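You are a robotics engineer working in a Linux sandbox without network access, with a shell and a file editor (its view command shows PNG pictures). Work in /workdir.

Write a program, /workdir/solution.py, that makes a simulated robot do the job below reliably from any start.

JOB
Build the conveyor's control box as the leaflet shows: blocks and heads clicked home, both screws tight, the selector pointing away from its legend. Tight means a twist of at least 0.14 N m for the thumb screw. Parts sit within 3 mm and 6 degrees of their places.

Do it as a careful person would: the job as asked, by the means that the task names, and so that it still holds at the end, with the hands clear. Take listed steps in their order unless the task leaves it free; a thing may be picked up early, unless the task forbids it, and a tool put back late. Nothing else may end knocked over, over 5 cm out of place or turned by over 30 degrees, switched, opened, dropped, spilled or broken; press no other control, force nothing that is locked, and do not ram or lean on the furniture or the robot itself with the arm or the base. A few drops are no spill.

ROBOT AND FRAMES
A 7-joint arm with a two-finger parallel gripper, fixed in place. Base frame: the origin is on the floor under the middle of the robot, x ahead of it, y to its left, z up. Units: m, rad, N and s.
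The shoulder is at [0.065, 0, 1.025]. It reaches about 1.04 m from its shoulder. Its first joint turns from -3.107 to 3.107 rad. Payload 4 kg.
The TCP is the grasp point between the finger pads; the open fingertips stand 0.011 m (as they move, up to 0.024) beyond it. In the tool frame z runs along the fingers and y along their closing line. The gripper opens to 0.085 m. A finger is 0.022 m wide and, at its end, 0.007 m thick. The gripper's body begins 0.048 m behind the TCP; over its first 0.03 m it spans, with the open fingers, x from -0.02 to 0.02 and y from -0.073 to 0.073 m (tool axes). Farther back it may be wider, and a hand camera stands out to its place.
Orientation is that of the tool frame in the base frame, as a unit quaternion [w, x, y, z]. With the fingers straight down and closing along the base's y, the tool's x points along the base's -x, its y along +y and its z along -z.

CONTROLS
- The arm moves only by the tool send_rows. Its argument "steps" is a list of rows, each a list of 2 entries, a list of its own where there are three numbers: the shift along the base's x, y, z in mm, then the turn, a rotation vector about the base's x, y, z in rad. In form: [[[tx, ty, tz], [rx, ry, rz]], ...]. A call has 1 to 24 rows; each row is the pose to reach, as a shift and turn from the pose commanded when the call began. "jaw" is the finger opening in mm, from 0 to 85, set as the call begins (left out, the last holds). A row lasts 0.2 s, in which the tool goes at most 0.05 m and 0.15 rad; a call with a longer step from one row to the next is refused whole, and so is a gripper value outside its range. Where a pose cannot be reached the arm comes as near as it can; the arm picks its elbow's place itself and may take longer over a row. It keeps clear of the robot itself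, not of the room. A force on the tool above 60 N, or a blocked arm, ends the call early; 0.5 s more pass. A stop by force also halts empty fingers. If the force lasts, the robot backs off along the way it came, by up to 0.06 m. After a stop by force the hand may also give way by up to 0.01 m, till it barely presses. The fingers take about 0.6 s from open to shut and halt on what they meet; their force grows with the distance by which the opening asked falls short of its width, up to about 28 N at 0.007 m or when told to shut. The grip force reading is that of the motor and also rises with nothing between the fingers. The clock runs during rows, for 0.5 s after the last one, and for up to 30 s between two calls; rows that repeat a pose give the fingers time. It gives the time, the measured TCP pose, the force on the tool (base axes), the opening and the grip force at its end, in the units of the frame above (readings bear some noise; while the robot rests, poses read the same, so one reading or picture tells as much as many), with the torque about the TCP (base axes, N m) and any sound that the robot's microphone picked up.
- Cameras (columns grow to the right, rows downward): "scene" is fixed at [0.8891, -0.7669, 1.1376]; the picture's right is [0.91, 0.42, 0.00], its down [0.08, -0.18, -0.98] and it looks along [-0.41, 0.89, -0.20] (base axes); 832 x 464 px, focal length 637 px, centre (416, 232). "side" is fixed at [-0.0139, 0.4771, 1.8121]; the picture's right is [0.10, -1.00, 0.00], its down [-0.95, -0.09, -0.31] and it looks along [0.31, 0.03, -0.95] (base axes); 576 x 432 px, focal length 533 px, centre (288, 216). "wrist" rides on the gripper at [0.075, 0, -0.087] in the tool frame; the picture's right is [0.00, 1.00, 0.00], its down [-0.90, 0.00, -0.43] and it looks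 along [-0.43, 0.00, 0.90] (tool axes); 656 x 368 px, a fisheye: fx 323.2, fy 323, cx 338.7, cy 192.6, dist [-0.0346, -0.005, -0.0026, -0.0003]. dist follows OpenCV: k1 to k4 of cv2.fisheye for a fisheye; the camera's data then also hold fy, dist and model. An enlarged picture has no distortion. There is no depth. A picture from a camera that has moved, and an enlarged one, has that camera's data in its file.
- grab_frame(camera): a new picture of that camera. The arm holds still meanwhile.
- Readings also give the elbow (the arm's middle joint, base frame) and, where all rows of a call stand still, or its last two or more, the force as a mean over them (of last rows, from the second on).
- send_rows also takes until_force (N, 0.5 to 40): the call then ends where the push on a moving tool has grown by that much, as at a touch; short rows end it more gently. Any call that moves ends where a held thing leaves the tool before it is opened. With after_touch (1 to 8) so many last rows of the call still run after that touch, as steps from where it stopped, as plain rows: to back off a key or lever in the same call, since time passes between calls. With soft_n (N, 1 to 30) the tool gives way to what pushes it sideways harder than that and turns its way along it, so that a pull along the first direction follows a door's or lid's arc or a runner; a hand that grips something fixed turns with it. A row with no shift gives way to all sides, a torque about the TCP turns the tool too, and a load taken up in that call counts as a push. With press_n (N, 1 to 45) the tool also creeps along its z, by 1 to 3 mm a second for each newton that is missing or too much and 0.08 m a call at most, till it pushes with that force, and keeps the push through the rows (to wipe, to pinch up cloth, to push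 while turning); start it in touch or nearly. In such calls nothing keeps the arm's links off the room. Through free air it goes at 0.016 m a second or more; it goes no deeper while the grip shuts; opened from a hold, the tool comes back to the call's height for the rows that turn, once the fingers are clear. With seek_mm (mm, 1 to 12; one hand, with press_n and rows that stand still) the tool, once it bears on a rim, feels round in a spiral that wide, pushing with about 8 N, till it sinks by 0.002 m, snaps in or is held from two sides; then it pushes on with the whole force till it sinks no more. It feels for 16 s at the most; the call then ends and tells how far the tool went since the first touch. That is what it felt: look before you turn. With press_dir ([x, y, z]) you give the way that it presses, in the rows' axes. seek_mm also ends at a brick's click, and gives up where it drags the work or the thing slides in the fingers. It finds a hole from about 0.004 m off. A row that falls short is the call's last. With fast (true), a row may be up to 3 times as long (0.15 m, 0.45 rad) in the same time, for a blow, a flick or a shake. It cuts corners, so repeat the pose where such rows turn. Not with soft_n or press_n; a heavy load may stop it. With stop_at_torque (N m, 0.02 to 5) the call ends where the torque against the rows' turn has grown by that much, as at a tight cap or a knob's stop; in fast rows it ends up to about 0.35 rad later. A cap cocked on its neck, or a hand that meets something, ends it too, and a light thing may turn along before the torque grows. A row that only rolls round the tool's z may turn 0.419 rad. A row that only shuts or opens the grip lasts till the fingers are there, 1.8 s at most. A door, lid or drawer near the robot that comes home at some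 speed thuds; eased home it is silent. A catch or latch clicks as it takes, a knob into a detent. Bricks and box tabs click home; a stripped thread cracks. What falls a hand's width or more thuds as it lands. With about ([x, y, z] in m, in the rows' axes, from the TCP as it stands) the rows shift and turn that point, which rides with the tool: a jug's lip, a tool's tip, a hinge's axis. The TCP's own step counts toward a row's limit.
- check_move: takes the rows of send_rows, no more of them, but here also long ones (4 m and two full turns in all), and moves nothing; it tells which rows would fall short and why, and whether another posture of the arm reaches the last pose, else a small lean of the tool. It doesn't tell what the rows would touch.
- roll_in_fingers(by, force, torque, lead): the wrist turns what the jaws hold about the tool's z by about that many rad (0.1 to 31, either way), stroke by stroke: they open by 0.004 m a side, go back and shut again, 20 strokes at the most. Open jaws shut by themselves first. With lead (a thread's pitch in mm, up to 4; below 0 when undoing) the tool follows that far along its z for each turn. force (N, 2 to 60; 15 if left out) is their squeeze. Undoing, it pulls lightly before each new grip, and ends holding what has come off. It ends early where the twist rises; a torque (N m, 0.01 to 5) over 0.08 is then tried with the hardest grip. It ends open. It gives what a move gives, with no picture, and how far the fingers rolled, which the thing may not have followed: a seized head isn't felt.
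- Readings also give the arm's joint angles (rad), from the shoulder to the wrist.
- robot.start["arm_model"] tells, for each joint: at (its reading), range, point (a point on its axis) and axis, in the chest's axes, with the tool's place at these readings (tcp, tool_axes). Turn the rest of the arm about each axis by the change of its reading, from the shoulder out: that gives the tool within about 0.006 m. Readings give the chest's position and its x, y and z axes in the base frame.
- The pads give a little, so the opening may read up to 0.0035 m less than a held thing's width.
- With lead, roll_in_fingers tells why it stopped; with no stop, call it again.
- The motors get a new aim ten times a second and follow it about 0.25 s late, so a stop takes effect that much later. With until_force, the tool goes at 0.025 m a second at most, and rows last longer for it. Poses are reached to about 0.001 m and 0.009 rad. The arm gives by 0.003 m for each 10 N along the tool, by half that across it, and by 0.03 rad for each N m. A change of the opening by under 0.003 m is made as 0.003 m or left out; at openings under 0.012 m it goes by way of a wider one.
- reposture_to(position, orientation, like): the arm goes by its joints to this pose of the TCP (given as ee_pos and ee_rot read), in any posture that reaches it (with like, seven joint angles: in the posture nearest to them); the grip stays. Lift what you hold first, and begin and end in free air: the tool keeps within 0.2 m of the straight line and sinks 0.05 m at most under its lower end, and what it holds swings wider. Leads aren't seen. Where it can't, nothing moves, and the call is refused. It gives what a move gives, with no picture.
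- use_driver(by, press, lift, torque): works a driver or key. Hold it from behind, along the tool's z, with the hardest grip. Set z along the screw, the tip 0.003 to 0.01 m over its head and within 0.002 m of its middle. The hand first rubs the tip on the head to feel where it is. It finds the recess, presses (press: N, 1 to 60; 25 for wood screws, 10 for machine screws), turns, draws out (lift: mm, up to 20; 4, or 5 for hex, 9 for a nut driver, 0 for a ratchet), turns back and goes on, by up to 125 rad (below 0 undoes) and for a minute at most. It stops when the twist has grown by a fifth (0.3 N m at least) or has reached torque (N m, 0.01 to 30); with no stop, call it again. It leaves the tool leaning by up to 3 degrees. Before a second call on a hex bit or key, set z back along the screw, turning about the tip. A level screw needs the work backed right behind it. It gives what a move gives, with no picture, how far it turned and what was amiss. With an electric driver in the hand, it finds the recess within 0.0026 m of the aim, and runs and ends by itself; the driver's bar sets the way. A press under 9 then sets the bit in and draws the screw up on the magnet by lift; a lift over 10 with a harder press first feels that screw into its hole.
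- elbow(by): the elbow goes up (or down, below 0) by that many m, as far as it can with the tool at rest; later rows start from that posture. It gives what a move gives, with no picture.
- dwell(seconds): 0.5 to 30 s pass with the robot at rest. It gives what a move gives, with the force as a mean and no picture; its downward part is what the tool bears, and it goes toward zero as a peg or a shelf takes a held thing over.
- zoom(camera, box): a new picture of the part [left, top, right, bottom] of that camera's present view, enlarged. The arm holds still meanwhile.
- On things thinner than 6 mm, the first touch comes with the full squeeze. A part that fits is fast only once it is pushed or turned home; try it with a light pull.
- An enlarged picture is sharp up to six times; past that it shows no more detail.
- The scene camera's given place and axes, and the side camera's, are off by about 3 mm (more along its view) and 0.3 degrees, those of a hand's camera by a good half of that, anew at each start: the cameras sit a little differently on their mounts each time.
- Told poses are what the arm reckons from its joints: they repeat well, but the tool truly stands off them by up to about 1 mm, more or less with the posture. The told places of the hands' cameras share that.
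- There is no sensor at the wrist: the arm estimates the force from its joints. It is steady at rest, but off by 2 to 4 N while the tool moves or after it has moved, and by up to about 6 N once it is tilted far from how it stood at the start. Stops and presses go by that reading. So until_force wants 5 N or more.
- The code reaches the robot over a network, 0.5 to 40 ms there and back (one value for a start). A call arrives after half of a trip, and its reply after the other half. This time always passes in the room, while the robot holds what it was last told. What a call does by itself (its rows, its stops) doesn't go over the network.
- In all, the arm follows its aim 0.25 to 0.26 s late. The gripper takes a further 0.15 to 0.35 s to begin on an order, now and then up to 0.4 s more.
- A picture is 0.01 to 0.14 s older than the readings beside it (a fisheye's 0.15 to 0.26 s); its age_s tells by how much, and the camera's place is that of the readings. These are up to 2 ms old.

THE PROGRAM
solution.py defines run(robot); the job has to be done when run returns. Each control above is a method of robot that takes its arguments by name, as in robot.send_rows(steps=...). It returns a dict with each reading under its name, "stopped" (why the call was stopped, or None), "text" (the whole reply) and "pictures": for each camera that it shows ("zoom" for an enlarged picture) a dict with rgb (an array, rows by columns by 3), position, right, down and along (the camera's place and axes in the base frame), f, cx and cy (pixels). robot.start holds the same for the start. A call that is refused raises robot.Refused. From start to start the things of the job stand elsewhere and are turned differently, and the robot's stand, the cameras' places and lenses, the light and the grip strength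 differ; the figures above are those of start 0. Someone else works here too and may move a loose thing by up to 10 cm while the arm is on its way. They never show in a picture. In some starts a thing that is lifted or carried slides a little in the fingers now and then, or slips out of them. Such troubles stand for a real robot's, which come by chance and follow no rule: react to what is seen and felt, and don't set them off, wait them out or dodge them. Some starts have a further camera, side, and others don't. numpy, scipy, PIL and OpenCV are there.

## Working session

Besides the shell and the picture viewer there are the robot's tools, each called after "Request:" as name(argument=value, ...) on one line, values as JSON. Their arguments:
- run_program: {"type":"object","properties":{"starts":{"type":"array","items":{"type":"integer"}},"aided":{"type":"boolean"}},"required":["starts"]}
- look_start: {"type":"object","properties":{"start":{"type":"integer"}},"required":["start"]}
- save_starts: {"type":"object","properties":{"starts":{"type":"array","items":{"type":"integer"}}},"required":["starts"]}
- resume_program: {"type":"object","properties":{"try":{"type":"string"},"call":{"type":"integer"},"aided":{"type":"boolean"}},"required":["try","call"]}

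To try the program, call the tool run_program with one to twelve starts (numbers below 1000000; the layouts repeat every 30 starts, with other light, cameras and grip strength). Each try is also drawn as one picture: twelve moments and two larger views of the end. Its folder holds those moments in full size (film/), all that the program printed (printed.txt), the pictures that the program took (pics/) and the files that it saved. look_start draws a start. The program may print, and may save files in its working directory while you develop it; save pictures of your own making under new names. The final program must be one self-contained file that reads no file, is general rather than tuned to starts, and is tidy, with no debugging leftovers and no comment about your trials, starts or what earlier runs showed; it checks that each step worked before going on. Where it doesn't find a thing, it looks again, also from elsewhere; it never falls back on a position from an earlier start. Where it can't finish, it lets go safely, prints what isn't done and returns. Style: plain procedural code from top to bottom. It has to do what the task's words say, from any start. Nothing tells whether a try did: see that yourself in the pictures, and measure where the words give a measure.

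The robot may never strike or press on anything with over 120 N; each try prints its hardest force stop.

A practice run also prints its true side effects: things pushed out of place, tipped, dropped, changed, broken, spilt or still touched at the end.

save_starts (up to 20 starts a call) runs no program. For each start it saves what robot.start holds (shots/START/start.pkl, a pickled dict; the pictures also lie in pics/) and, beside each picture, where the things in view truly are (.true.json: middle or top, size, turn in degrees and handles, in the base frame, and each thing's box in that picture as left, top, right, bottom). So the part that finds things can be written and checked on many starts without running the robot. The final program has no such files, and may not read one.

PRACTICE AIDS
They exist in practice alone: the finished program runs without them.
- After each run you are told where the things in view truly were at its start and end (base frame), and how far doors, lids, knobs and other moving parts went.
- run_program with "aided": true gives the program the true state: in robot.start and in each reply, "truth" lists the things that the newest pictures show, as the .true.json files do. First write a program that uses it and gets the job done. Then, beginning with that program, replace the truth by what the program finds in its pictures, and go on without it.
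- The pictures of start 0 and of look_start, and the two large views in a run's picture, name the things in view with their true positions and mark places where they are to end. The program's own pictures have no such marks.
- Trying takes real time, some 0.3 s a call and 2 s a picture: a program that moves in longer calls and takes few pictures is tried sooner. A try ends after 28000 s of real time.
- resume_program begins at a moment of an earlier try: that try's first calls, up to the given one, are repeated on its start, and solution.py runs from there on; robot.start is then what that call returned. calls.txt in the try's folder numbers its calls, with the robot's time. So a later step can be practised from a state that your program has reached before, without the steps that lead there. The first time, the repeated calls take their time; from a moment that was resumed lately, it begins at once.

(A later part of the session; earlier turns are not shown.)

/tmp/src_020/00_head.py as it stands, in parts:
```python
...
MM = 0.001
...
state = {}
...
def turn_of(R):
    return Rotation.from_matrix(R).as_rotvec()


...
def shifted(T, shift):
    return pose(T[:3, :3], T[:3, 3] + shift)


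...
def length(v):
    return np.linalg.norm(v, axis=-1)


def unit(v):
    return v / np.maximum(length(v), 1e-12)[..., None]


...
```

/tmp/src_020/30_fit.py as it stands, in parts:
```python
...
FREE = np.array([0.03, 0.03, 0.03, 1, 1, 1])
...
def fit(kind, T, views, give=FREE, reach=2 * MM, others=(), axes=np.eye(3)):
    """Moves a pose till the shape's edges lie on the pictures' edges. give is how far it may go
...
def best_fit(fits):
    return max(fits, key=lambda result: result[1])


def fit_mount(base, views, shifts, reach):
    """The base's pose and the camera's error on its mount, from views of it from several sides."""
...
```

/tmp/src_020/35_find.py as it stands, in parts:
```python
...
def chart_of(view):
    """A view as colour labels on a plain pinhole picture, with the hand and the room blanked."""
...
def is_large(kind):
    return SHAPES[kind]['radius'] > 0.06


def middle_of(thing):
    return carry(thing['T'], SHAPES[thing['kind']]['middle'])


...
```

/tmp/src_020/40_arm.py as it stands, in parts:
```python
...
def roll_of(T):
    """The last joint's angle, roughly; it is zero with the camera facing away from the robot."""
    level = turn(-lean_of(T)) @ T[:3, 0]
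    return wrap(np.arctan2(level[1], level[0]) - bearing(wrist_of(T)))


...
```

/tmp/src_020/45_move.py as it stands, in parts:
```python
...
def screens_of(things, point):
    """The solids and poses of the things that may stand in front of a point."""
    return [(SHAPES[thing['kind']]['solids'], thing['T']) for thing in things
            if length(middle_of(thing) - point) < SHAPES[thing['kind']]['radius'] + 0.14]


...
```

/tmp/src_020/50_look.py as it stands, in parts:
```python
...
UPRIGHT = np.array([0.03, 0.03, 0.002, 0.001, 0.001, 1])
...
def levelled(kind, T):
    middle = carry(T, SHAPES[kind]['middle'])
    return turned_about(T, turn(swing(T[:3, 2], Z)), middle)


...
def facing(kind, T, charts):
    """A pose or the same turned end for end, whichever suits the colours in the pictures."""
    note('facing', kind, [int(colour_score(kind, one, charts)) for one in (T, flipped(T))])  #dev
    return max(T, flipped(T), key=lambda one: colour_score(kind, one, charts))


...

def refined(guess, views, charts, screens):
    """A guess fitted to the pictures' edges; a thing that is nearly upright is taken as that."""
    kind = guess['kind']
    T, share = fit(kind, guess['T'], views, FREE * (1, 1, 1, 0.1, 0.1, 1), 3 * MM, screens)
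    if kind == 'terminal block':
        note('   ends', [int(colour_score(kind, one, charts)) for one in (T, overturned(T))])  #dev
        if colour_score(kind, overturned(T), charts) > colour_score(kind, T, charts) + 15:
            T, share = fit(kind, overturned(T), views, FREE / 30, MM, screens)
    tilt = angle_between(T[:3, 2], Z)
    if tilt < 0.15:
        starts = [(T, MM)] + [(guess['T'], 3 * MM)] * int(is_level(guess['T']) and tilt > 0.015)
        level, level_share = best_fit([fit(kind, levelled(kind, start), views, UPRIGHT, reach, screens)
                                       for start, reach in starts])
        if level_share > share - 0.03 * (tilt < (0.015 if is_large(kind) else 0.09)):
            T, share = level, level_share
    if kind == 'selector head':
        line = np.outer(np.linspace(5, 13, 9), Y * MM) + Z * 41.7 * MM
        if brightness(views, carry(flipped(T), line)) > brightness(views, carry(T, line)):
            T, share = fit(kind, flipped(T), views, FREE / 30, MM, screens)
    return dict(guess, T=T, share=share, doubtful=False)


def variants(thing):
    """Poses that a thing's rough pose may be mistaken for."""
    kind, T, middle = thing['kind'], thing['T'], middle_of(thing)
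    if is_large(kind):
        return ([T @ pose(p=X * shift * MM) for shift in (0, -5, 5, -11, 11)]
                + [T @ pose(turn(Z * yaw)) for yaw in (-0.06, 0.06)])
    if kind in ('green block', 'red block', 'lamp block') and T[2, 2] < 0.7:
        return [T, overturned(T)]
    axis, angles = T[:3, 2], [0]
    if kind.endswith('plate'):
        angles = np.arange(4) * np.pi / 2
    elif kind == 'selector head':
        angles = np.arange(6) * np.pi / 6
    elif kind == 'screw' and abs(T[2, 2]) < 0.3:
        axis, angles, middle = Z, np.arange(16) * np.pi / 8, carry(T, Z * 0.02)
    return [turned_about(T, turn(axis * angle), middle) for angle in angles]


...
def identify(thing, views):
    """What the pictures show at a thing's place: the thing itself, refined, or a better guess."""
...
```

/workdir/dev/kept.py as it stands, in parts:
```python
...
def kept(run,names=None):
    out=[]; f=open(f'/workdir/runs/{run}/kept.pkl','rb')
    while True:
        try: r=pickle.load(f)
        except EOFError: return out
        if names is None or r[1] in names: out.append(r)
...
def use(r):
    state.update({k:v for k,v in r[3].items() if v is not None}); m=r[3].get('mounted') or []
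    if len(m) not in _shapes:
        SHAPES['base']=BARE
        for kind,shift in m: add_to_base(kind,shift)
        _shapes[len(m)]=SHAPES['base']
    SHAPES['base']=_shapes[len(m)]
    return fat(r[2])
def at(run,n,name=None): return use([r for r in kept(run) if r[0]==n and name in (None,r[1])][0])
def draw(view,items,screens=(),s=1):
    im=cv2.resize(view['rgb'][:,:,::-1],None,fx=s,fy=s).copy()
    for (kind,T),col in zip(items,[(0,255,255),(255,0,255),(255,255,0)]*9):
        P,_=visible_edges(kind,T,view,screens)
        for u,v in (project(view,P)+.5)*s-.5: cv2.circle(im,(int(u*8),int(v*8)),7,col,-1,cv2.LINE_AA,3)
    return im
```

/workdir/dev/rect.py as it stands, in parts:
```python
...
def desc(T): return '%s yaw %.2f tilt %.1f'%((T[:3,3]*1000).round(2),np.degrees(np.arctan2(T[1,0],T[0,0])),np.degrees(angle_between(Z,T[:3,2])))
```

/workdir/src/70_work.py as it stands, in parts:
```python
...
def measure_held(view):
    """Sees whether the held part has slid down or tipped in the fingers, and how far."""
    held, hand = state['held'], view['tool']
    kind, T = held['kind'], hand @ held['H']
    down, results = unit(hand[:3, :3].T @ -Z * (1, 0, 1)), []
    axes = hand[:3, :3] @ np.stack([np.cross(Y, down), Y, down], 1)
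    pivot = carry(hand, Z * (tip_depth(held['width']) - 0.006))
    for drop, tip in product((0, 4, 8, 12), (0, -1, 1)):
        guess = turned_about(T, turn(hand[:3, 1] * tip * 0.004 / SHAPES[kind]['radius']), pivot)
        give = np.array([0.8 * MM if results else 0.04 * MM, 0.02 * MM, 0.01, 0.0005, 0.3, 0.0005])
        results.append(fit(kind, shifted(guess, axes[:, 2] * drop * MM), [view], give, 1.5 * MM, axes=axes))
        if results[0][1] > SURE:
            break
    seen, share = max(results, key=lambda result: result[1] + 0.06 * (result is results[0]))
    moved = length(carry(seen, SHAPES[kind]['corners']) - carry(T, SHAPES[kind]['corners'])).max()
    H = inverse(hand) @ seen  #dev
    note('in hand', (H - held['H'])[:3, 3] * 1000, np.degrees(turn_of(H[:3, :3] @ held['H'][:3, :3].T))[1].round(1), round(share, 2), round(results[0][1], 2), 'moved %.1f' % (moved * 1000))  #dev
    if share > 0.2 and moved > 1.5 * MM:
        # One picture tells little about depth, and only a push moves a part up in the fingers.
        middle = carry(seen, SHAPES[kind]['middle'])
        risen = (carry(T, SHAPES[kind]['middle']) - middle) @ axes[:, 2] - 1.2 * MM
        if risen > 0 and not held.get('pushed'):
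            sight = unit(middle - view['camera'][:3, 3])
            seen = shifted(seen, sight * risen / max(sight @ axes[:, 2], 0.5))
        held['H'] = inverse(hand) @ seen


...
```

View /workdir/runs/020_start21/film.png

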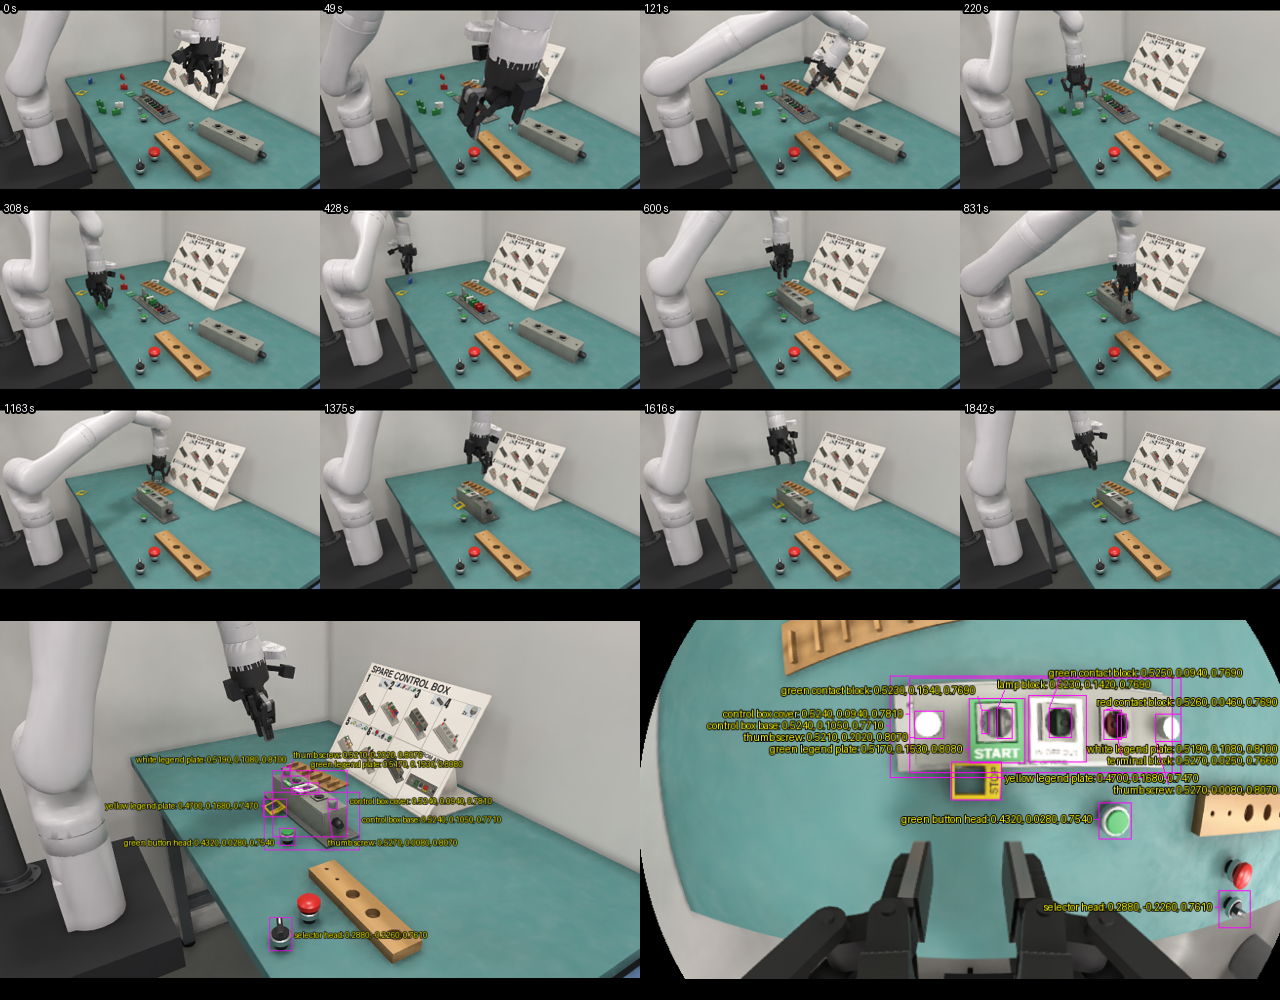

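```bash
cd /workdir; sed -n '543,552p' runs/020_start21/trace.txt | cut -c1-330; for r in runs/020_* runs/019_*; do echo -n "$r: "; grep -h "calibrated" $r/log.txt | cut -c1-120; grep -h "table touch" $r/log.txt | awk '{printf "%s %s %s | ", $4,$5,$6}'; echo; done | cut -c1-260
```

```text
543 send_rows 5 {} [0.279, 0.4311, 0.7824] [-0.5, 1.6, -0.8] 0.0468 [1.262, 0.752, 0.26, 1.714, -0.276, 0.719, 1.4] [] None
544 send_rows 21 {} [0.5201, 0.0569, 0.844] [-0.4, 0.5, 1.0] 0.0468 [0.438, 0.635, 0.478, 1.744, -0.363, 0.86, 1.813] [] None
545 zoom 0 {'camera': 'wrist', 'box': [224, 85, 468, 330]} None None None None [] None
546 send_rows 2 {} [0.5201, 0.0576, 0.8357] [-0.4, 1.1, -0.8] 0.0468 [0.424, 0.644, 0.464, 1.759, -0.377, 0.831, 1.827] [] None
547 send_rows 2 {} [0.52, 0.0576, 0.8354] [-0.1, 1.3, 0.0] 0.0468 [0.431, 0.649, 0.469, 1.752, -0.37, 0.838, 1.817] [] None
548 send_rows 2 {} [0.5195, 0.0564, 0.8355] [-0.6, 0.9, 0.2] 0.0468 [0.429, 0.648, 0.468, 1.754, -0.37, 0.836, 1.82] [] None
549 send_rows 2 {} [0.5199, 0.0574, 0.8349] [0.4, 1.0, -1.1] 0.0468 [0.422, 0.648, 0.464, 1.754, -0.377, 0.838, 1.82] [] None
550 send_rows 6 {'until_force': 6} [0.5204, 0.0567, 0.8338] [-1.7, 1.2, 0.8] 0.004 [0.421, 0.651, 0.461, 1.751, -0.375, 0.838, 1.82] [] stopped in row 3: the force on the tool changed by as much as was asked; the commanded pose now lies on the row's line, as far along as the tool got
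551 send_rows 2 {} [0.5203, 0.0567, 0.8337] [-1.1, 1.1, 4.4] 0.0036 [0.421, 0.651, 0.463, 1.754, -0.375, 0.834, 1.82] [] None
552 send_rows 2 {} [0.5204, 0.0567, 0.8337] [-1.3, 1.3, 3.0] 0.0036 [0.421, 0.651, 0.461, 1.752, -0.375, 0.836, 1.82] [] None
runs/020_start11: 45 calibrated [472.5 379.6 740.1] yaw -52.3 tilt 0.0 0.77 [0.52 0.79 0.72] [3.34 1.96 0.  ]
[-1.24 -0.53] [-0.3, | [-0.83 -0.42] [2.0, | [-0.48 -0.52] [0.8, | 
runs/020_start12: 45 calibrated [393.2 316.  739.7] yaw 33.7 tilt 0.0 0.79 [-0.33 -1.09  1.6 ] [1.78 0.08 0.  ]
[-0.99 -0.52] [0.2, | [-0.8 -0.26] [-0.1, | [-0.62 -0.19] [-1.7, | [-0.32 -0.16] [-1.4, | 
runs/020_start13: 47 calibrated [505.5 -19.6 740.1] yaw -91.7 tilt 0.0 0.79 [ 1.39 -2.14 -1.93] [ 4.72 -1.83  0.  ]
[-0.4 -0.23] [0.0, | [ 0.02 -0.25] | [-0.31 -0.23] [0.5, | 
runs/020_start14: 46 calibrated [594.8 118.1 739.8] yaw -94.0 tilt 0.0 0.77 [-0.97  0.94 -1.62] [-0.04  2.8   0.  ]
[ 0.43 -0.24] | [-0.83 -0.28] [-2.0, | [-3.22 0.93] [-2.1, | [-0.42 -0.35] [-2.5, | [-0.44 -0.29] [-4.9, | 
runs/020_start15: 46 calibrated [278.6 380.1 740.3] yaw 36.1 tilt 0.0 0.67 [-0.21 -1.33  0.72] [-2.34  4.71  0.  ]
[-0.84 -0.51] [-0.5, | [2.22 2.68] [-0.6, | [-0.74 -0.46] [-1.0, | [-0.54 -0.59] [-1.2, | [-0.44 -0.44] [-0.2, | 
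runs/020_start16: 45 calibrated [311.  517.1 740. ] yaw 131.3 tilt 0.0 0.74 [-0.52  1.97  0.47] [ 1.82 -3.73  0.  ]
[-1. -0.13] [-3.0, | [-0.79 -0.11] [-3.7, | [-0.94 -0.08] [-2.5, | [-0.35 -0.11] [-3.8, | 
runs/020_start17: 47 calibrated [400.4 351.1 740. ] yaw -67.2 tilt 0.0 0.73 [ 1.08 -1.78  1.77] [-1.09  0.12  0.  ]
[-0.58 -0.45] [0.4, | [-0.65 -0.44] [1.4, | [-1.16 -0.49] [1.8, | 
runs/020_start20: 47 calibrated [309.8 329.  740.4] yaw 132.1 tilt 0.0 0.82 [-2.53  1.25  3.39] [ 1.36 -1.39  0.  ]
[-0.89 -0.29] [-0.7, | [-0.84 -0.63] [-2.3, | [-0.41 -0.43] [-0.1, | [-1.03 -0.53] [-0.9, | 
runs/020_start21: 45 calibrated [524.2 104.1 740.9] yaw -87.8 tilt 0.0 0.6 [ 2.48 -1.98 -0.63] [-1.66 -4.59  0.  ]
[-4.09 -2.17] [-0.7, | [-1.47 -1.83] [0.1, | [-5.41 -2.32] [-0.1, | [-2.31 -2.05] [-0.8, | [-2.15 -1.75] [-0.4, | 
runs/020_start49: 45 calibrated [442.9 352.6 740.5] yaw -45.0 tilt 0.0 0.78 [ 0.79  1.22 -1.62] [-0.38  1.63  0.  ]
[-0.88 -0.55] [0.9, | [-1.12 -0.57] [-0.1, | [-0.49 -0.62] [-2.4, | 
runs/020_start6: 46 calibrated [380.1 436.1 740.3] yaw -45.0 tilt 0.0 0.72 [-1.01  0.6   3.79] [-0.46  2.03  0.  ]
[-1.34 -0.67] [-0.7, | [-0.7 -0.7] [-0.1, | [-1.35 -0.46] [0.8, | 
runs/020_start8: 48 calibrated [512.   82.7 740.4] yaw -91.9 tilt 0.0 0.79 [ 0.94 -1.98 -0.61] [ 0.82 -0.17  0.  ]
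[-1.23 -0.53] [-0.3, | [-1.43 -0.63] [-0.6, | [-1.22 -0.79] [-0.4, | [-6.36 -0.25] [-0.6, | [-0.52 -0.43] [-0.5, | 
runs/019_start10: 44 calibrated [389.  477.1 740.2] yaw 45.5 tilt 0.0 0.68 [ 0.51 -0.99  2.31] [ 0.94  2.8  -6.58]
[-3.57 -0.09] [0.7, | [-1.33 -0.86] [-1.1, | [-2.59 3.77] [-0.7, | [-4.37 1.31] [1.0, | [-1.49 1.41] [-0.3, | [-2.72 -0.56] [0.3, | [-1.66 -0.85] [-0.8, | [-0.63 -1.14] [-2.0, | 
runs/019_start14: 45 calibrated [594.8 118.2 740. ] yaw -94.1 tilt 0.0 0.77 [-0.54  0.77 -1.84] [-0.89  0.9   2.66]

runs/019_start16: 44 calibrated [311.1 517.  740.3] yaw 131.3 tilt 0.0 0.74 [-0.69  1.88  0.14] [ 1.12 -3.02  0.19]
[-0.76 -0.4 ] | [-0.96 -0.66] [-3.3, | 
runs/019_start18: 45 calibrated [330.1 423.2 740.1] yaw -47.4 tilt 0.0 0.74 [1.32 0.36 2.39] [-1.72  3.66 -9.1 ]
[-3.93 0. ] | [-0.04 0.2 ] | [-0.78 15.93] [-0.4, | 
runs/019_start19: 45 calibrated [443.4 354.2 740.1] yaw -44.9 tilt 0.0 0.74 [ 0.61  0.22 -0.74] [ 0.25  1.13 -1.93]
[-0.53 -0.32] [-0.5, | [1.15 9.72] [-0.9, | [-7.9 -0.95] [0.1, | [-2.37 -0.26] [0.4, | [-0.45 -0.32] [0.0, | [-1.06 -0.42] [-2.5, | 
runs/019_start2: 47 calibrated [459.3  49.2 740.2] yaw -90.3 tilt 0.0 0.8 [ 0.89  1.55 -1.47] [-2.5   0.35 -9.26]
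[-0.75 -0.3 ] | [-0.25 -0.28] [-0.8, | [ 0.35 -0.2 | [-0.78 -0.16] [0.1, | 
runs/019_start25: 41 calibrated [505.6 568.3 739.7] yaw -53.9 tilt 0.0 0.7 [1.76 0.01 1.58] [-2.44 -0.31 -5.01]
[ 0.24 -0.01] | [-0.51 0.1 ] | [-0.85 -0.07] [0.0, | 
runs/019_start26: 44 calibrated [420.5 531.3 740. ] yaw 141.9 tilt 0.1 0.71 [ 0.89 -0.44 -1.57] [-1.01 -6.69  2.06]
[-0.81 -0.4 ] | [-0.71 -0.48] [0.3, | [-0.88 -0.42] [1.1, | 
runs/019_start28: 45 calibrated [397.4 413.4 740. ] yaw -134.1 tilt 0.0 0.78 [-1.39  0.71  0.27] [-0.41 -1.42 -1.06]
[-0.8 -0.22] [0.0, | [-0.64 -0.44] [0.0, | [-9.62 -1.18] [-0.2, | 
runs/019_start33: 45 calibrated [320.8 471.9 740.2] yaw -125.5 tilt 0.0 0.71 [ 0.93  0.03 -1.77] [-0.48  1.72  0.28]
[-10.74 2.1 ] | [-0.37 -0.47] [-0.6, | [-0.48 -0.34] [-0.1, | [-0.88 -0.49] [-0.5, | 
runs/019_start5: 44 calibrated [386.4 493.2 740.4] yaw 142.5 tilt 0.0 0.65 [-0.33  1.29 -1.63] [  6.51   1.08 -18.68]
[-10.46 0.66] [-0.1, | [ 0.24 -0.3 | [-0.97 -0.41] [0.8, | [-1.19 -0.56] [0.9, | [-0.58 -0.36] [0.6, | [-1.42 -0.56] [-0.4, | [ 0.17 -0.3 | 
runs/019_start7: 44 calibrated [438.5 466.4 740.4] yaw 38.1 tilt 0.0 0.7 [-0.52 -1.16  3.32] [-1.53 -2.84  8.4 ]
[-1.29 -0.85] [0.0, | [ 0.22 -0.55] | [-0.35 -0.53] [0.4, | [-1.24 -0.75] [0.5, | 
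```

```bash
cd /workdir; for s in 49 15; do echo == $s; awk '/==== step 11/,/==== step 12/' runs/020_start$s/log.txt | cut -c1-200 | grep -v "^[0-9]* survey\|elbow\|identify base"; done
```

```text
== 49
477 ==== step 11 white plate real 2309 s cpu 339 s clock 1138.9
481 identify white plate [216.3 657.9 750.4] yaw 152.8 tilt 26.7 0.67
481 seated? [-375.9   58.4  -55.8] yaw -162.4 tilt 26.7
481 plan 3.69 width 40/54 lean 0.47 roll -0.3 [148.1 566.7 740.5] yaw 152.5 tilt 0.0
483 before grip [ 0.14  0.16 -0.  ] 0.78
488 gripped 0.0 34.6 [-0.4, -1.3, 0.2] [-0.28 -0.06 -0.44]
488 MISHAP the white plate is not in the fingers
489    > [] stopped in row 1: the held thing left the tool; the commanded pose is now the measured one
501 identify white plate [213.3 657.7 750.2] yaw 154.0 tilt 13.0 0.55
501    searched [('white plate', '[213.8 658.8 748.3] yaw 154.2 tilt 25.3', 0.83, 1187), ('white plate', '[213.3 657.7 750.2] yaw 154.0 tilt 13.0', 0.55, 1026), ('white plate', '[214.2 659.1 744.6] ya
501 seated? [-378.3   57.5  -58.1] yaw -161.0 tilt 25.3
501 plan 4.84 width 40/47 lean 0.44 roll -0.28 [148.2 566.6 740.5] yaw 154.2 tilt 0.0
503 before grip [0.25 0.13 0.  ] 0.89
507 gripped 0.0 32.6 [-0.1, -2.3, 0.5] [-0.15  0.7   0.69]
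507 MISHAP the white plate is not in the fingers
520 identify white plate [214.7 659.  750.2] yaw 154.7 tilt 8.3 0.42
520    searched [('white plate', '[215.6 661.2 748.9] yaw 154.5 tilt 25.5', 0.84, 1200), ('white plate', '[216.7 660.9 741.7] yaw 153.2 tilt 0.0', 0.53, 791), ('white plate', '[214.7 659.  750.2] yaw 
520 seated? [-378.7   60.4  -57.6] yaw -160.6 tilt 25.5
520 plan 6.0 width 40/47 lean 0.1 roll -0.22 [146.1 568.4 740.5] yaw 124.4 tilt 0.0
522 before grip [-0.    0.33 -0.  ] 0.89
528 gripped 4.1 38.4 [-0.2, -1.3, 2.4] [ 0.3  -0.44  2.24]
528 MISHAP the white plate is not in the fingers
565 identify white plate [200.  669.4 749.9] yaw 157.5 tilt 28.2 0.73
565 seated? [-395.5   55.3  -56.4] yaw -157.6 tilt 28.2
565 plan 0.04 width 47/61 lean 0.25 roll 1.27 [148.5 566.5 744.5] yaw 157.5 tilt 0.0
567 before grip [ 0.61 -0.16  0.  ] 0.86
574 gripped 46.6 42.6 [1.2, 0.6, -1.1] [-0.19  0.25 -0.22]
577 in hand [-1.54  0.    3.15] -12.4 0.63 0.54 moved 7.8
582 touch [-0.67  0.47 -2.06] [-0.3, -2.2, 4.2]
590 identify white plate [147.2 566.1 741. ] yaw 157.6 tilt 0.0 0.88
590 seated? [-360.1  -55.2  -65.4] yaw -157.5 tilt 0.0
590 plan 1.02 width 47/61 lean 0.0 roll 1.34 False
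592 before grip [0.05 0.   0.  ] 0.93
599 table touch [-1.12 -0.57] [-0.1, -1.3, 4.0] False
600 gripped 46.6 42.2 [0.5, -2.0, 6.7] [ 0.09  1.63 -1.29]
605 in hand [-0.04  0.    0.59] -1.4 0.67 0.67 moved 1.1
605 base [0.03 0.09] 0.02 0.7 2
608 touch [-0.21  0.91  2.16] [0.2, 1.1, -1.9]
612 base [-0.02  0.07] -0.01 0.8 2
612 seen at [ 0.  -0.1 -0.2] yaw -0.0 tilt 0.3 0.86
612 seated? [ 0.  -0.1 -0.2] yaw -0.0 tilt 0.3
612 ==== step 12 yellow plate real 2839 s cpu 489 s clock 1488.7
== 15
426 ==== step 11 white plate real 2068 s cpu 288 s clock 992.0
430 identify white plate [212.6 733.6 741.5] yaw 119.1 tilt 0.0 0.66
430 seated? [154.4 323.  -64.5] yaw 83.1 tilt 0.0
430 plan 2.66 width 47/54 lean 0.16 roll 0.77 False
432 before grip [ 0.1   0.59 -0.  ] 0.91
440 table touch [2.22 2.68] [-0.6, 0.6, -0.5] True
441    > [] stopped in row 2: the held thing left the tool; the commanded pose is now the measured one
441 gripped 9.2 2.7 [-1.1, 0.4, -0.3] [ 1.57 -2.84  1.73]
441 MISHAP the white plate is not in the fingers
455 identify white plate [226.  739.8 741.1] yaw -62.5 tilt 0.0 0.4
455    searched [('white plate', '[232.3 743.3 740.2] yaw 117.5 tilt 0.0', 0.87, 1081), ('white plate', '[232.3 743.3 740.2] yaw 117.5 tilt 0.0', 0.87, 1081), ('selector head', '[224.  740.3 762.4] ya
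459 identify white plate [232.2 743.3 740.8] yaw 117.6 tilt 0.0 0.87
459 seated? [176.3 319.4 -65.5] yaw 81.4 tilt 0.0
459 plan 1.99 width 47/61 lean 0.24 roll 0.79 False
461 before grip [-0.01  0.38 -0.  ] 0.93
465 table touch [-0.74 -0.46] [-1.0, -1.3, 1.6] True
466 gripped 46.9 38.0 [-1.0, -0.1, 3.1] [-0.32  0.22 -0.85]
469 in hand [-2.62  0.    3.27] -12.9 0.58 0.45 moved 8.6
469 base [0.37 0.01] -0.05 0.72 2
471 in hand [-1.06 -0.    0.57] -3.3 0.59 0.48 moved 2.3
475 touch [-0.6   0.75 -0.14] [-0.1, -0.9, 1.7]
482 identify white plate [ 92.9 436.8 739.9] yaw 5.9 tilt 0.0 0.86
482 seated? [-117.3  153.8  -66.4] yaw -30.1 tilt 0.0
482 plan 0.96 width 47/61 lean 0.0 roll -1.39 False
484 before grip [-0.32  0.21  0.  ] 0.82
491 table touch [-0.54 -0.59] [-1.2, -0.4, 0.0] True
492 gripped 46.9 37.8 [-1.4, -0.9, 2.2] [ 0.4   0.35 -1.  ]
496 in hand [-0.04  0.    0.7 ] -1.0 0.57 0.57 moved 1.1
496 base [-0.29  0.51] 0.1 0.68 2
501 touch [0.89 0.22 3.35] [0.8, -0.3, 0.2]
502 pressed {} [0.89 0.22 3.25] [-0.2, -2.3, 8.5] 0
503 pressed {'seek_mm': 2} [-0.31 -1.58 -0.45] [0.2, -0.6, 7.8] 0
508 base [ 0.27 -0.08] -0.05 0.75 2
508 seen at [0.  0.1 0.7] yaw -0.4 tilt 0.4 0.81
508 seated? [0.  0.1 0.7] yaw -0.4 tilt 0.4
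508 ==== step 12 yellow plate real 2393 s cpu 337 s clock 1176.5
```

```bash
cd /workdir; export OPENBLAS_NUM_THREADS=1; cat dev/rect.py | head -40; cat > /tmp/c1.py <<'E'
exec(open('/workdir/dev/kept.py').read())
r=kept('020_start21',['calibrate'])[0]; views,base=use(r)
print(desc(base['T']))
fits = [fit('base', T, views, UPRIGHT * (1, 1, 5, 1, 1, 1), 5 * MM) for T in variants(base)[:3]]
print([(desc(T),round(s,2)) for T,s in fits])
T = facing('base', levelled('base', best_fit(fits)[0]), [chart_of(view) for view in views])
for shifts, reach in (((-4, 0, 4), 3 * MM), ((0,), MM),((0,), MM)):
    T, error = fit_mount(T, views, shifts, reach)
    print(desc(T),error[:3,3]*1000,turn_of(error[:3,:3])*1000,[round(fit('base',T,[v],UPRIGHT/100,0.3*MM)[1],2) for v in views])
ims=[draw(v,[('base',T)]) for v in views]
print(ims[0].shape)
cv2.imwrite('/tmp/a.png',np.vstack([np.hstack(ims[0:2]),np.hstack(ims[2:4])]))
E
python3 /tmp/c1.py
```

```text
import json,sys
def loadsrc():
    import glob
    return ''.join(open(f).read() for f in sorted(glob.glob('/workdir/src/*.py')))
exec(loadsrc())
np.set_printoptions(precision=3,suppress=True,linewidth=200)
state['z']=0.74
def loadview(run,n,kind='zoom'):
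    c=json.load(open(f'/workdir/runs/{run}/pics/{n:03d}_{kind}.json')); c['rgb']=cv2.imread(f'/workdir/runs/{run}/pics/{n:03d}_{kind}.png')[:,:,::-1].copy()
    return view_of(c)
def rect(view,o,ex,ey,xr,yr,s=4,grid=10,gamma=1.0):
    xs=np.arange(xr[0],xr[1],1/s); ys=np.arange(yr[1],yr[0],-1/s)
    P=np.array(o)+xs[None,:,None]*MM*np.array(ex)+ys[:,None,None]*MM*np.array(ey)
    im=sample(view['rgb'],project(view,P))[:,:,::-1]
    im=(255*(im/255.)**gamma).astype(np.uint8).copy()
    ov=im.copy()
    for x in range(int(np.ceil(xr[0]/grid))*grid,int(xr[1]),grid):
        u=int((x-xr[0])*s); cv2.line(ov,(u,0),(u,im.shape[0]),(0,255,255),1)
    for y in range(int(np.ceil(yr[0]/grid))*grid,int(yr[1]),grid):
        v=int((yr[1]-y)*s); cv2.line(ov,(0,v),(im.shape[1],v),(0,255,255),1)
    im=cv2.addWeighted(im,0.75,ov,0.25,0)
    for x in range(int(np.ceil(xr[0]/grid))*grid,int(xr[1]),grid*2): cv2.putText(im,str(x),(int((x-xr[0])*s),10),0,0.35,(0,255,255),1)
    for y in range(int(np.ceil(yr[0]/grid))*grid,int(yr[1]),grid): cv2.putText(im,str(y),(0,int((yr[1]-y)*s)),0,0.35,(0,255,255),1)
    return im
def hcat(ims):
    H=max(i.shape[0] for i in ims); return np.hstack([np.pad(i,((0,H-i.shape[0]),(0,2),(0,0))) for i in ims])
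def vcat(ims):
    W=max(i.shape[1] for i in ims); return np.vstack([np.pad(i,((0,2),(0,W-i.shape[1]),(0,0))) for i in ims])
NOM=pose(np.array([[0,1,0],[-0.9026,0,-0.4305],[-0.4305,0,0.9026]]).T,[0.075,0,-0.088])
def hview(run,n,err=np.eye(4),g=0.085,kind='zoom'):
    v=loadview(run,n,kind); v.update(camera=v['told']@err,tool=v['told']@inverse(NOM),gap=g); return v
def overlay(view,items,s=1,crop=None,col=(0,255,255)):
    im=cv2.resize(view['rgb'][:,:,::-1],None,fx=s,fy=s,interpolation=cv2.INTER_CUBIC).copy(); U=[]
    for kind,T in items:
        P,_=visible_edges(kind,T,view,())
        if not len(P): continue
        uv=(project(view,P)+0.5)*s-0.5; U.append(uv)
        for u,v in uv: cv2.circle(im,(int(round(u*8)),int(round(v*8))),6,col,-1,cv2.LINE_AA,3)
    if crop and U:
        U=np.vstack(U); lo=np.maximum(U.min(0)-crop,0).astype(int); hi=(U.max(0)+crop).astype(int); im=im[lo[1]:hi[1],lo[0]:hi[0]]
[523.14 102.42 740.41] yaw -88.27 tilt 0.0
[('[524.57 104.8  739.92] yaw -87.78 tilt 0.0', 0.31), ('[524.59 105.46 740.25] yaw -87.78 tilt 0.0', 0.34), ('[524.82  97.1  739.04] yaw -87.90 tilt 0.0', 0.24)]
facing base [29765, 26250]
[524.34 104.29 740.95] yaw -87.79 tilt 0.0 [ 2.45  -1.977 -0.627] [-1.658 -4.475  0.   ] [0.76, 0.86, 0.74, 0.78, 0.76, 0.79, 0.72, 0.8]
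[524.35 104.29 740.95] yaw -87.79 tilt 0.0 [ 2.477 -1.989 -0.633] [-1.699 -4.573  0.   ] [0.76, 0.86, 0.74, 0.78, 0.76, 0.79, 0.72, 0.8]
[524.34 104.29 740.95] yaw -87.79 tilt 0.0 [ 2.473 -1.986 -0.632] [-1.69  -4.561  0.   ] [0.76, 0.86, 0.74, 0.78, 0.76, 0.79, 0.72, 0.8]
(656, 656, 3)
```

View /tmp/a.png

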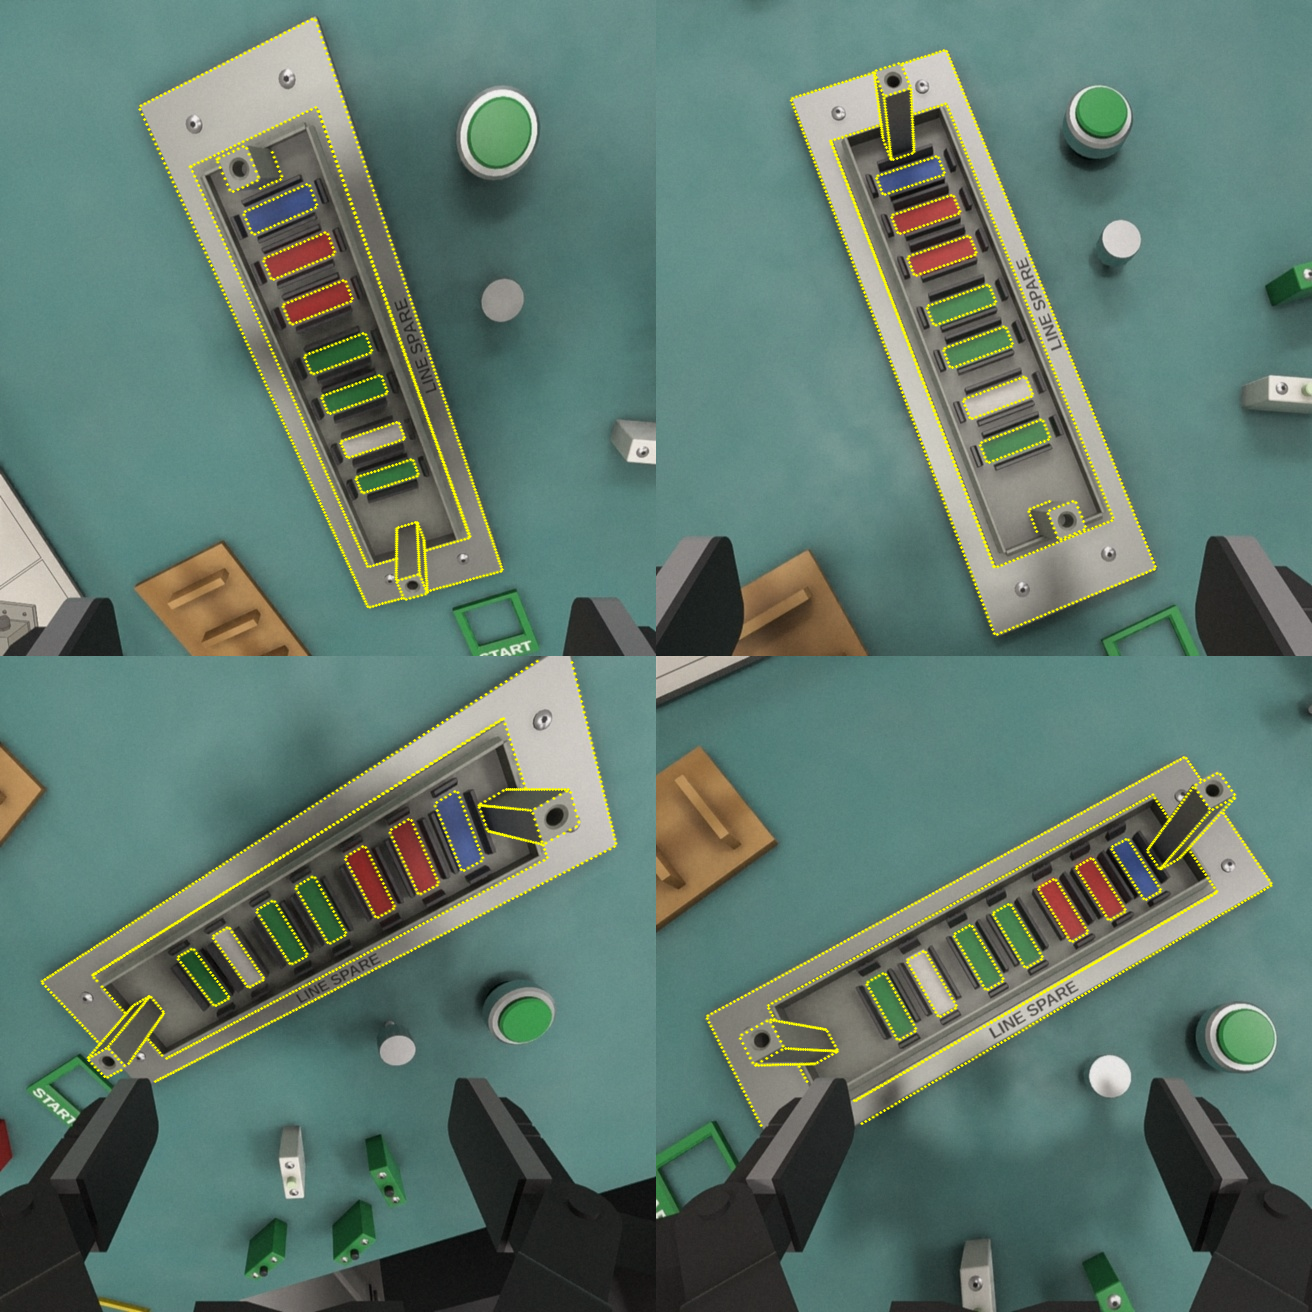

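```bash
cd /workdir; export OPENBLAS_NUM_THREADS=1; cat > /tmp/c1.py <<'E'
exec(open('/workdir/dev/kept.py').read())
for run in sys.argv[1:]:
    r=kept(run,['calibrate'])[0]; views,base=use(r)
    fits = [fit('base', T, views, UPRIGHT * (1, 1, 5, 1, 1, 1), 5 * MM) for T in variants(base)[:3]]
    T = facing('base', levelled('base', best_fit(fits)[0]), [chart_of(view) for view in views])
    for shifts, reach in (((-4, 0, 4), 3 * MM), ((0,), MM)):
        T, error = fit_mount(T, views, shifts, reach)
    print(run,desc(T),error[:3,3]*1000,turn_of(error[:3,:3])*1000)
    for v in views:
        F,s=fit('base',T,[v],FREE*(1,1,1,.01,.01,1),MM)
        print((F-T)[:3,3]*1000,np.degrees(turn_of(F[:3,:3]@T[:3,:3].T)),round(s,2),'eye',(v['camera']-T)[:3,3]*1000,'roll %.2f'%roll_of(v['tool']))
E
python3 /tmp/c1.py 020_start21 020_start11
```

```text
facing base [29765, 26250]
020_start21 [524.35 104.29 740.95] yaw -87.79 tilt 0.0 [ 2.477 -1.989 -0.633] [-1.699 -4.573  0.   ]
[-0.439 -0.221 -0.06 ] [-0.098  0.007 -0.016] 0.77 eye [-51.535 -76.735 317.459] roll -2.14
[-0.306  0.452 -0.081] [-0.207  0.148 -0.007] 0.87 eye [ 43.856  72.796 317.683] roll -2.42
[-0.101 -0.271 -0.104] [ 0.228  0.121 -0.058] 0.76 eye [ 46.61  -33.837 211.847] roll -0.71
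[0.815 0.16  0.187] [-0.241  0.143 -0.076] 0.8 eye [-47.724  26.65  212.78 ] roll -1.19
[-0.321  0.96   0.111] [-0.038  0.203  0.086] 0.79 eye [-86.033 -19.872 317.942] roll 1.04
[-0.261 -0.321  0.155] [-0.027  0.192 -0.   ] 0.81 eye [ 87.927  17.663 317.697] roll 0.81
[ 0.27  -0.143 -0.296] [-0.303  0.216 -0.131] 0.77 eye [-48.681  31.725 212.398] roll 2.18
[ 0.221 -0.425 -0.359] [ 0.041  0.063 -0.011] 0.83 eye [ 46.561 -28.162 212.623] roll 2.40
facing base [29402, 25542]
020_start11 [472.48 379.57 739.99] yaw -52.27 tilt 0.0 [0.499 0.813 0.714] [3.42  2.042 0.   ]
[-0.151 -0.023 -0.027] [-0.076  0.032  0.017] 0.81 eye [ 57.035 -63.705 317.183] roll -2.00
[ 0.075 -0.106 -0.21 ] [-0.265  0.017 -0.03 ] 0.86 eye [-62.638  65.357 316.666] roll -2.49
[-0.006  0.019  0.331] [0.002 0.058 0.016] 0.78 eye [ 51.388  -3.796 213.727] roll -0.72
[ 0.198  0.066 -0.098] [-0.251  0.008 -0.038] 0.8 eye [-59.084   1.282 211.118] roll -1.10
[-0.011  0.092 -0.241] [-0.083 -0.01   0.025] 0.84 eye [  1.397  86.126 316.957] roll 0.67
[-0.175 -0.205 -0.464] [-0.011  0.     0.012] 0.83 eye [ -5.892 -90.742 316.387] roll 1.17
[ 0.154  0.156 -0.121] [-0.066  0.054  0.002] 0.82 eye [-39.249  39.91  212.046] roll 2.05
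[-0.03  -0.074 -0.115] [ 0.188  0.172 -0.036] 0.82 eye [ 36.623 -41.944 211.006] roll 2.45
```

```bash
cd /workdir; export OPENBLAS_NUM_THREADS=1; ls runs/020_start49/pics | sed -n '1,3p'; sed -n '478,490p' runs/020_start49/trace.txt | cut -c1-170; cat > /tmp/c2.py <<'E'
exec(open('/workdir/dev/kept.py').read())
run=sys.argv[1]; ims=[]
for n in map(int,sys.argv[2:]):
    views,thing,others=at(run,n,'inspect')
    state['things']=others+[thing]; state['base']=others[0]
    res=identify(thing,views); print(desc(res['T']),res['T'][2,:3],res['share'])
    ims.append(np.hstack([draw(v,[(res['kind'],res['T'])]) for v in views]))
cv2.imwrite('/tmp/a.png',np.vstack(ims))
E
python3 /tmp/c2.py 020_start49 481 | cut -c1-200
```

```text
000_scene.json
000_scene.png
000_side.json
478 send_rows 15 {'jaw': 85.0} [0.1979, 0.6571, 0.8618] [0.7, -1.0, -0.8] 0.0851 [1.302, 1.005, -0.129, 0.829, 0.082, 1.265, -1.473] [] None
479 zoom 0 {'camera': 'wrist', 'box': [273, 69, 395, 191]} None None None None [] None
480 send_rows 11 {'jaw': 85.0} [0.1467, 0.6487, 0.8334] [2.3, -0.4, 0.7] 0.0851 [1.78, 0.967, 0.216, 1.168, 0.433, 0.972, -1.969] [] None
481 zoom 0 {'camera': 'wrist', 'box': [278, 75, 398, 195]} None None None None [] None
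482 send_rows 16 {'jaw': 54.0} [0.2054, 0.6336, 0.8169] [0.7, -2.2, 0.7] 0.0544 [1.283, 0.801, -0.188, 1.59, 0.714, 0.38, -0.911] [] None
483 zoom 0 {'camera': 'wrist', 'box': [268, 120, 407, 259]} None None None None [] None
484 send_rows 3 {} [0.2079, 0.641, 0.8027] [0.3, -2.2, -0.5] 0.0544 [1.297, 0.84, -0.175, 1.56, 0.719, 0.38, -0.915] [] None
485 send_rows 5 {'until_force': 10} [0.2149, 0.6528, 0.7762] [1.0, -2.3, 1.5] 0.0544 [1.306, 0.904, -0.15, 1.517, 0.728, 0.351, -0.92] [] None
486 send_rows 2 {} [0.2137, 0.6528, 0.7762] [0.7, -1.5, 1.4] 0.0544 [1.309, 0.904, -0.148, 1.518, 0.728, 0.351, -0.923] [] None
487 send_rows 2 {} [0.2138, 0.6528, 0.7762] [0.7, -1.5, 1.5] 0.0544 [1.309, 0.904, -0.148, 1.518, 0.728, 0.351, -0.923] [] None
488 send_rows 2 {'jaw': 0.0} [0.2139, 0.6529, 0.7757] [-0.4, -1.3, 0.2] 0.0 [1.304, 0.904, -0.148, 1.524, 0.726, 0.337, -0.923] [] None
489 send_rows 2 {} [0.2139, 0.653, 0.7758] [-0.4, -1.2, 0.3] 0.0 [1.304, 0.902, -0.148, 1.524, 0.726, 0.337, -0.923] [] stopped in row 1: the held thing left the tool; th
490 send_rows 2 {'jaw': 8.0} [0.2139, 0.653, 0.7759] [-0.3, -1.2, 0.6] 0.0081 [1.304, 0.902, -0.148, 1.525, 0.726, 0.337, -0.923] [] None
identify white plate [216.33 657.89 750.4 ] yaw 152.77 tilt 26.8 0.67
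[216.33 657.89 750.4 ] yaw 152.77 tilt 26.8 [ 0.022 -0.45   0.893] 0.6720969254362652
```

View /tmp/a.png

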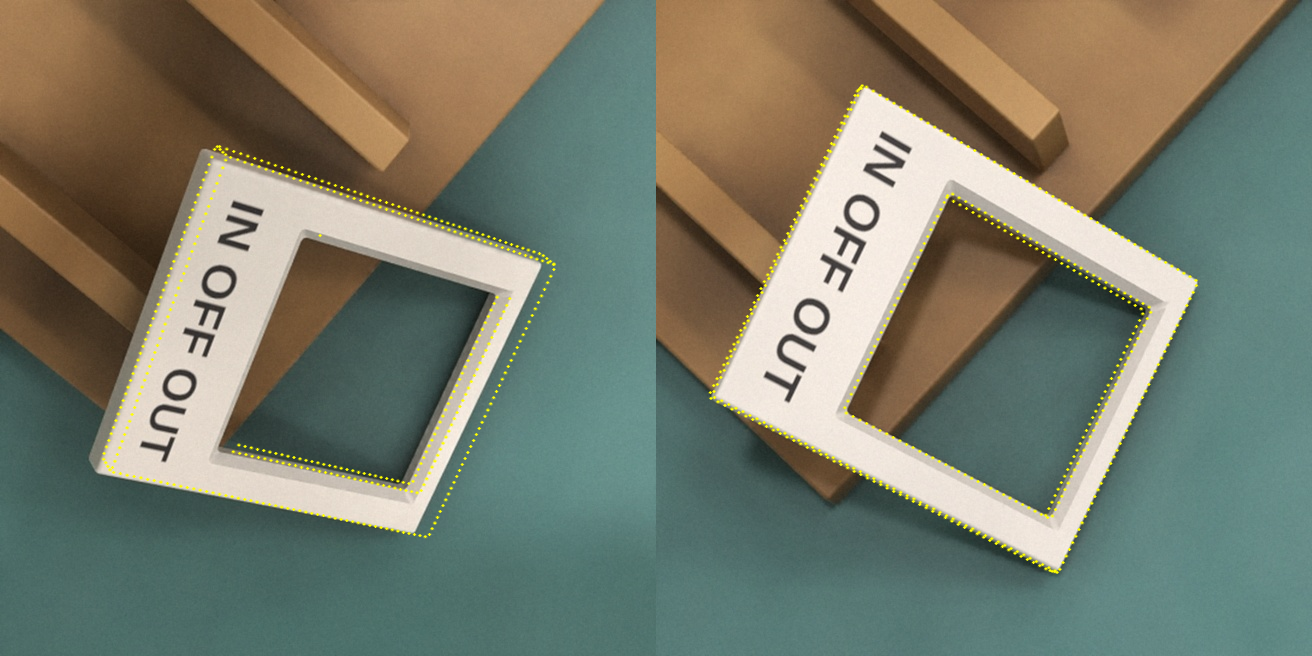

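```bash
cd /workdir; export OPENBLAS_NUM_THREADS=1; cat > /tmp/c3.py <<'E'
exec(open('/workdir/dev/kept.py').read())
def note(*a): pass
def polish(res,views,charts,screens):
    best=res
    for _ in range(3):
        start=best
        for view in views:
            sight=unit(middle_of(start)-view['camera'][:3,3])
            for d in (-6,-3,3,6):
                r=refined(dict(start,T=shifted(start['T'],sight*d*MM)),views,charts,screens,1.2*MM)
                if r['share']>best['share']+0.01: best=r
        if best is start: break
    return best
src=open('/workdir/src/50_look.py').read()
i=src.index('def refined'); j=src.index('def variants')
exec(src[i:j].replace('def refined(guess, views, charts, screens):','def refined(guess, views, charts, screens, first=3*MM):').replace("FREE * (1, 1, 1, 0.1, 0.1, 1), 3 * MM, screens","FREE * (1, 1, 1, 0.1, 0.1, 1), first, screens"))
for run in sys.argv[1:]:
    for r in kept(run,['inspect']):
        if is_large(r[2][1]['kind']) and r[2][1]['kind']=='base': continue
        views,thing,others=use(r)
        if not views: continue
        state['things']=others+[thing]; state['base']=others[0]
        res=identify(thing,views)
        if res['share']<0.2: continue
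        screens = screens_of([o for o in others if is_large(o['kind'])], middle_of(res))
        charts=[chart_of(v) for v in views]
        t=time.time(); b=polish(res,views,charts,screens)
        print(run,r[0],res['kind'],desc(res['T']),'%.2f'%res['share'],*( ['->',desc(b['T']),'%.2f'%b['share'],'moved %.1f'%(length((b['T']-res['T'])[:3,3])*1000)] if b is not res else []),'t %.1f'%(time.time()-t),flush=True)
E
(python3 /tmp/c3.py 020_start21 020_start49 020_start15 020_start16 020_start14 020_start13 > /tmp/p1.txt &  python3 /tmp/c3.py 020_start6 020_start8 020_start11 020_start12 020_start17 020_start20 > /tmp/p2.txt; wait) 2>&1 | tail -3; cat /tmp/p1.txt /tmp/p2.txt | wc -l;  cat /tmp/p1.txt /tmp/p2.txt | grep -- "->" | cut -c5-190
```

```text
Still running in the background as job /tmp/bash_jobs.1000/5629e41ae0ea (pid 6182).
```

```bash
sleep 120; cat /tmp/p1.txt /tmp/p2.txt | wc -l;  cat /tmp/p1.txt /tmp/p2.txt | grep -- "->" | cut -c10-190; cat /tmp/p1.txt | awk '{print $NF}' | sort -n | awk '{a[NR]=$1} END{print a[int(NR/2)],a[NR]}'
```

```text
194
21 124 green block [307.73 182.22 740.66] yaw -151.52 tilt 0.0 0.63 -> [307.95 182.36 740.66] yaw -150.61 tilt 0.0 0.86 moved 0.3 t 7.1
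21 460 white plate [676.02 359.16 744.84] yaw 141.38 tilt 5.9 0.65 -> [675.95 359.08 744.82] yaw 141.26 tilt 6.3 0.68 moved 0.1 t 4.1
21 702 yellow plate [470.97 163.68 746.89] yaw -1.31 tilt 15.2 0.75 -> [470.96 163.72 746.82] yaw -1.22 tilt 14.7 0.77 moved 0.1 t 5.2
49 267 yellow plate [570.76 191.53 753.84] yaw 134.55 tilt 33.6 0.91 -> [570.96 191.71 754.3 ] yaw 134.71 tilt 34.8 0.92 moved 0.5 t 1.6
49 481 white plate [216.33 657.89 750.4 ] yaw 152.77 tilt 26.8 0.67 -> [216.25 657.93 750.86] yaw 152.37 tilt 27.5 0.73 moved 0.5 t 2.1
49 565 white plate [200.03 669.38 749.85] yaw 157.49 tilt 28.1 0.70 -> [200.   669.37 749.98] yaw 157.68 tilt 28.5 0.77 moved 0.1 t 2.0
15 162 red block [ 15.12 654.23 740.41] yaw 126.71 tilt 0.0 0.78 -> [ 15.34 653.97 740.45] yaw 127.02 tilt 0.8 0.82 moved 0.3 t 4.8
15 183 terminal block [380.15 561.13 741.43] yaw -48.83 tilt 0.0 0.61 -> [379.73 560.88 742.87] yaw -48.45 tilt 0.0 0.63 moved 1.5 t 7.3
15 430 white plate [212.63 733.63 741.53] yaw 119.13 tilt 0.0 0.66 -> [212.49 733.95 739.89] yaw 119.11 tilt 4.8 0.71 moved 1.7 t 5.4
6 239 cover [379.46 435.13 752.3 ] yaw -45.09 tilt 1.5 0.63 -> [378.3  433.8  752.31] yaw -45.01 tilt 3.3 0.66 moved 1.8 t 9.2
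6 313 cover [379.15 434.79 752.11] yaw -45.10 tilt 1.5 0.65 -> [377.53 432.82 752.  ] yaw -44.97 tilt 4.1 0.66 moved 2.6 t 11.2
3.0 9.9
```

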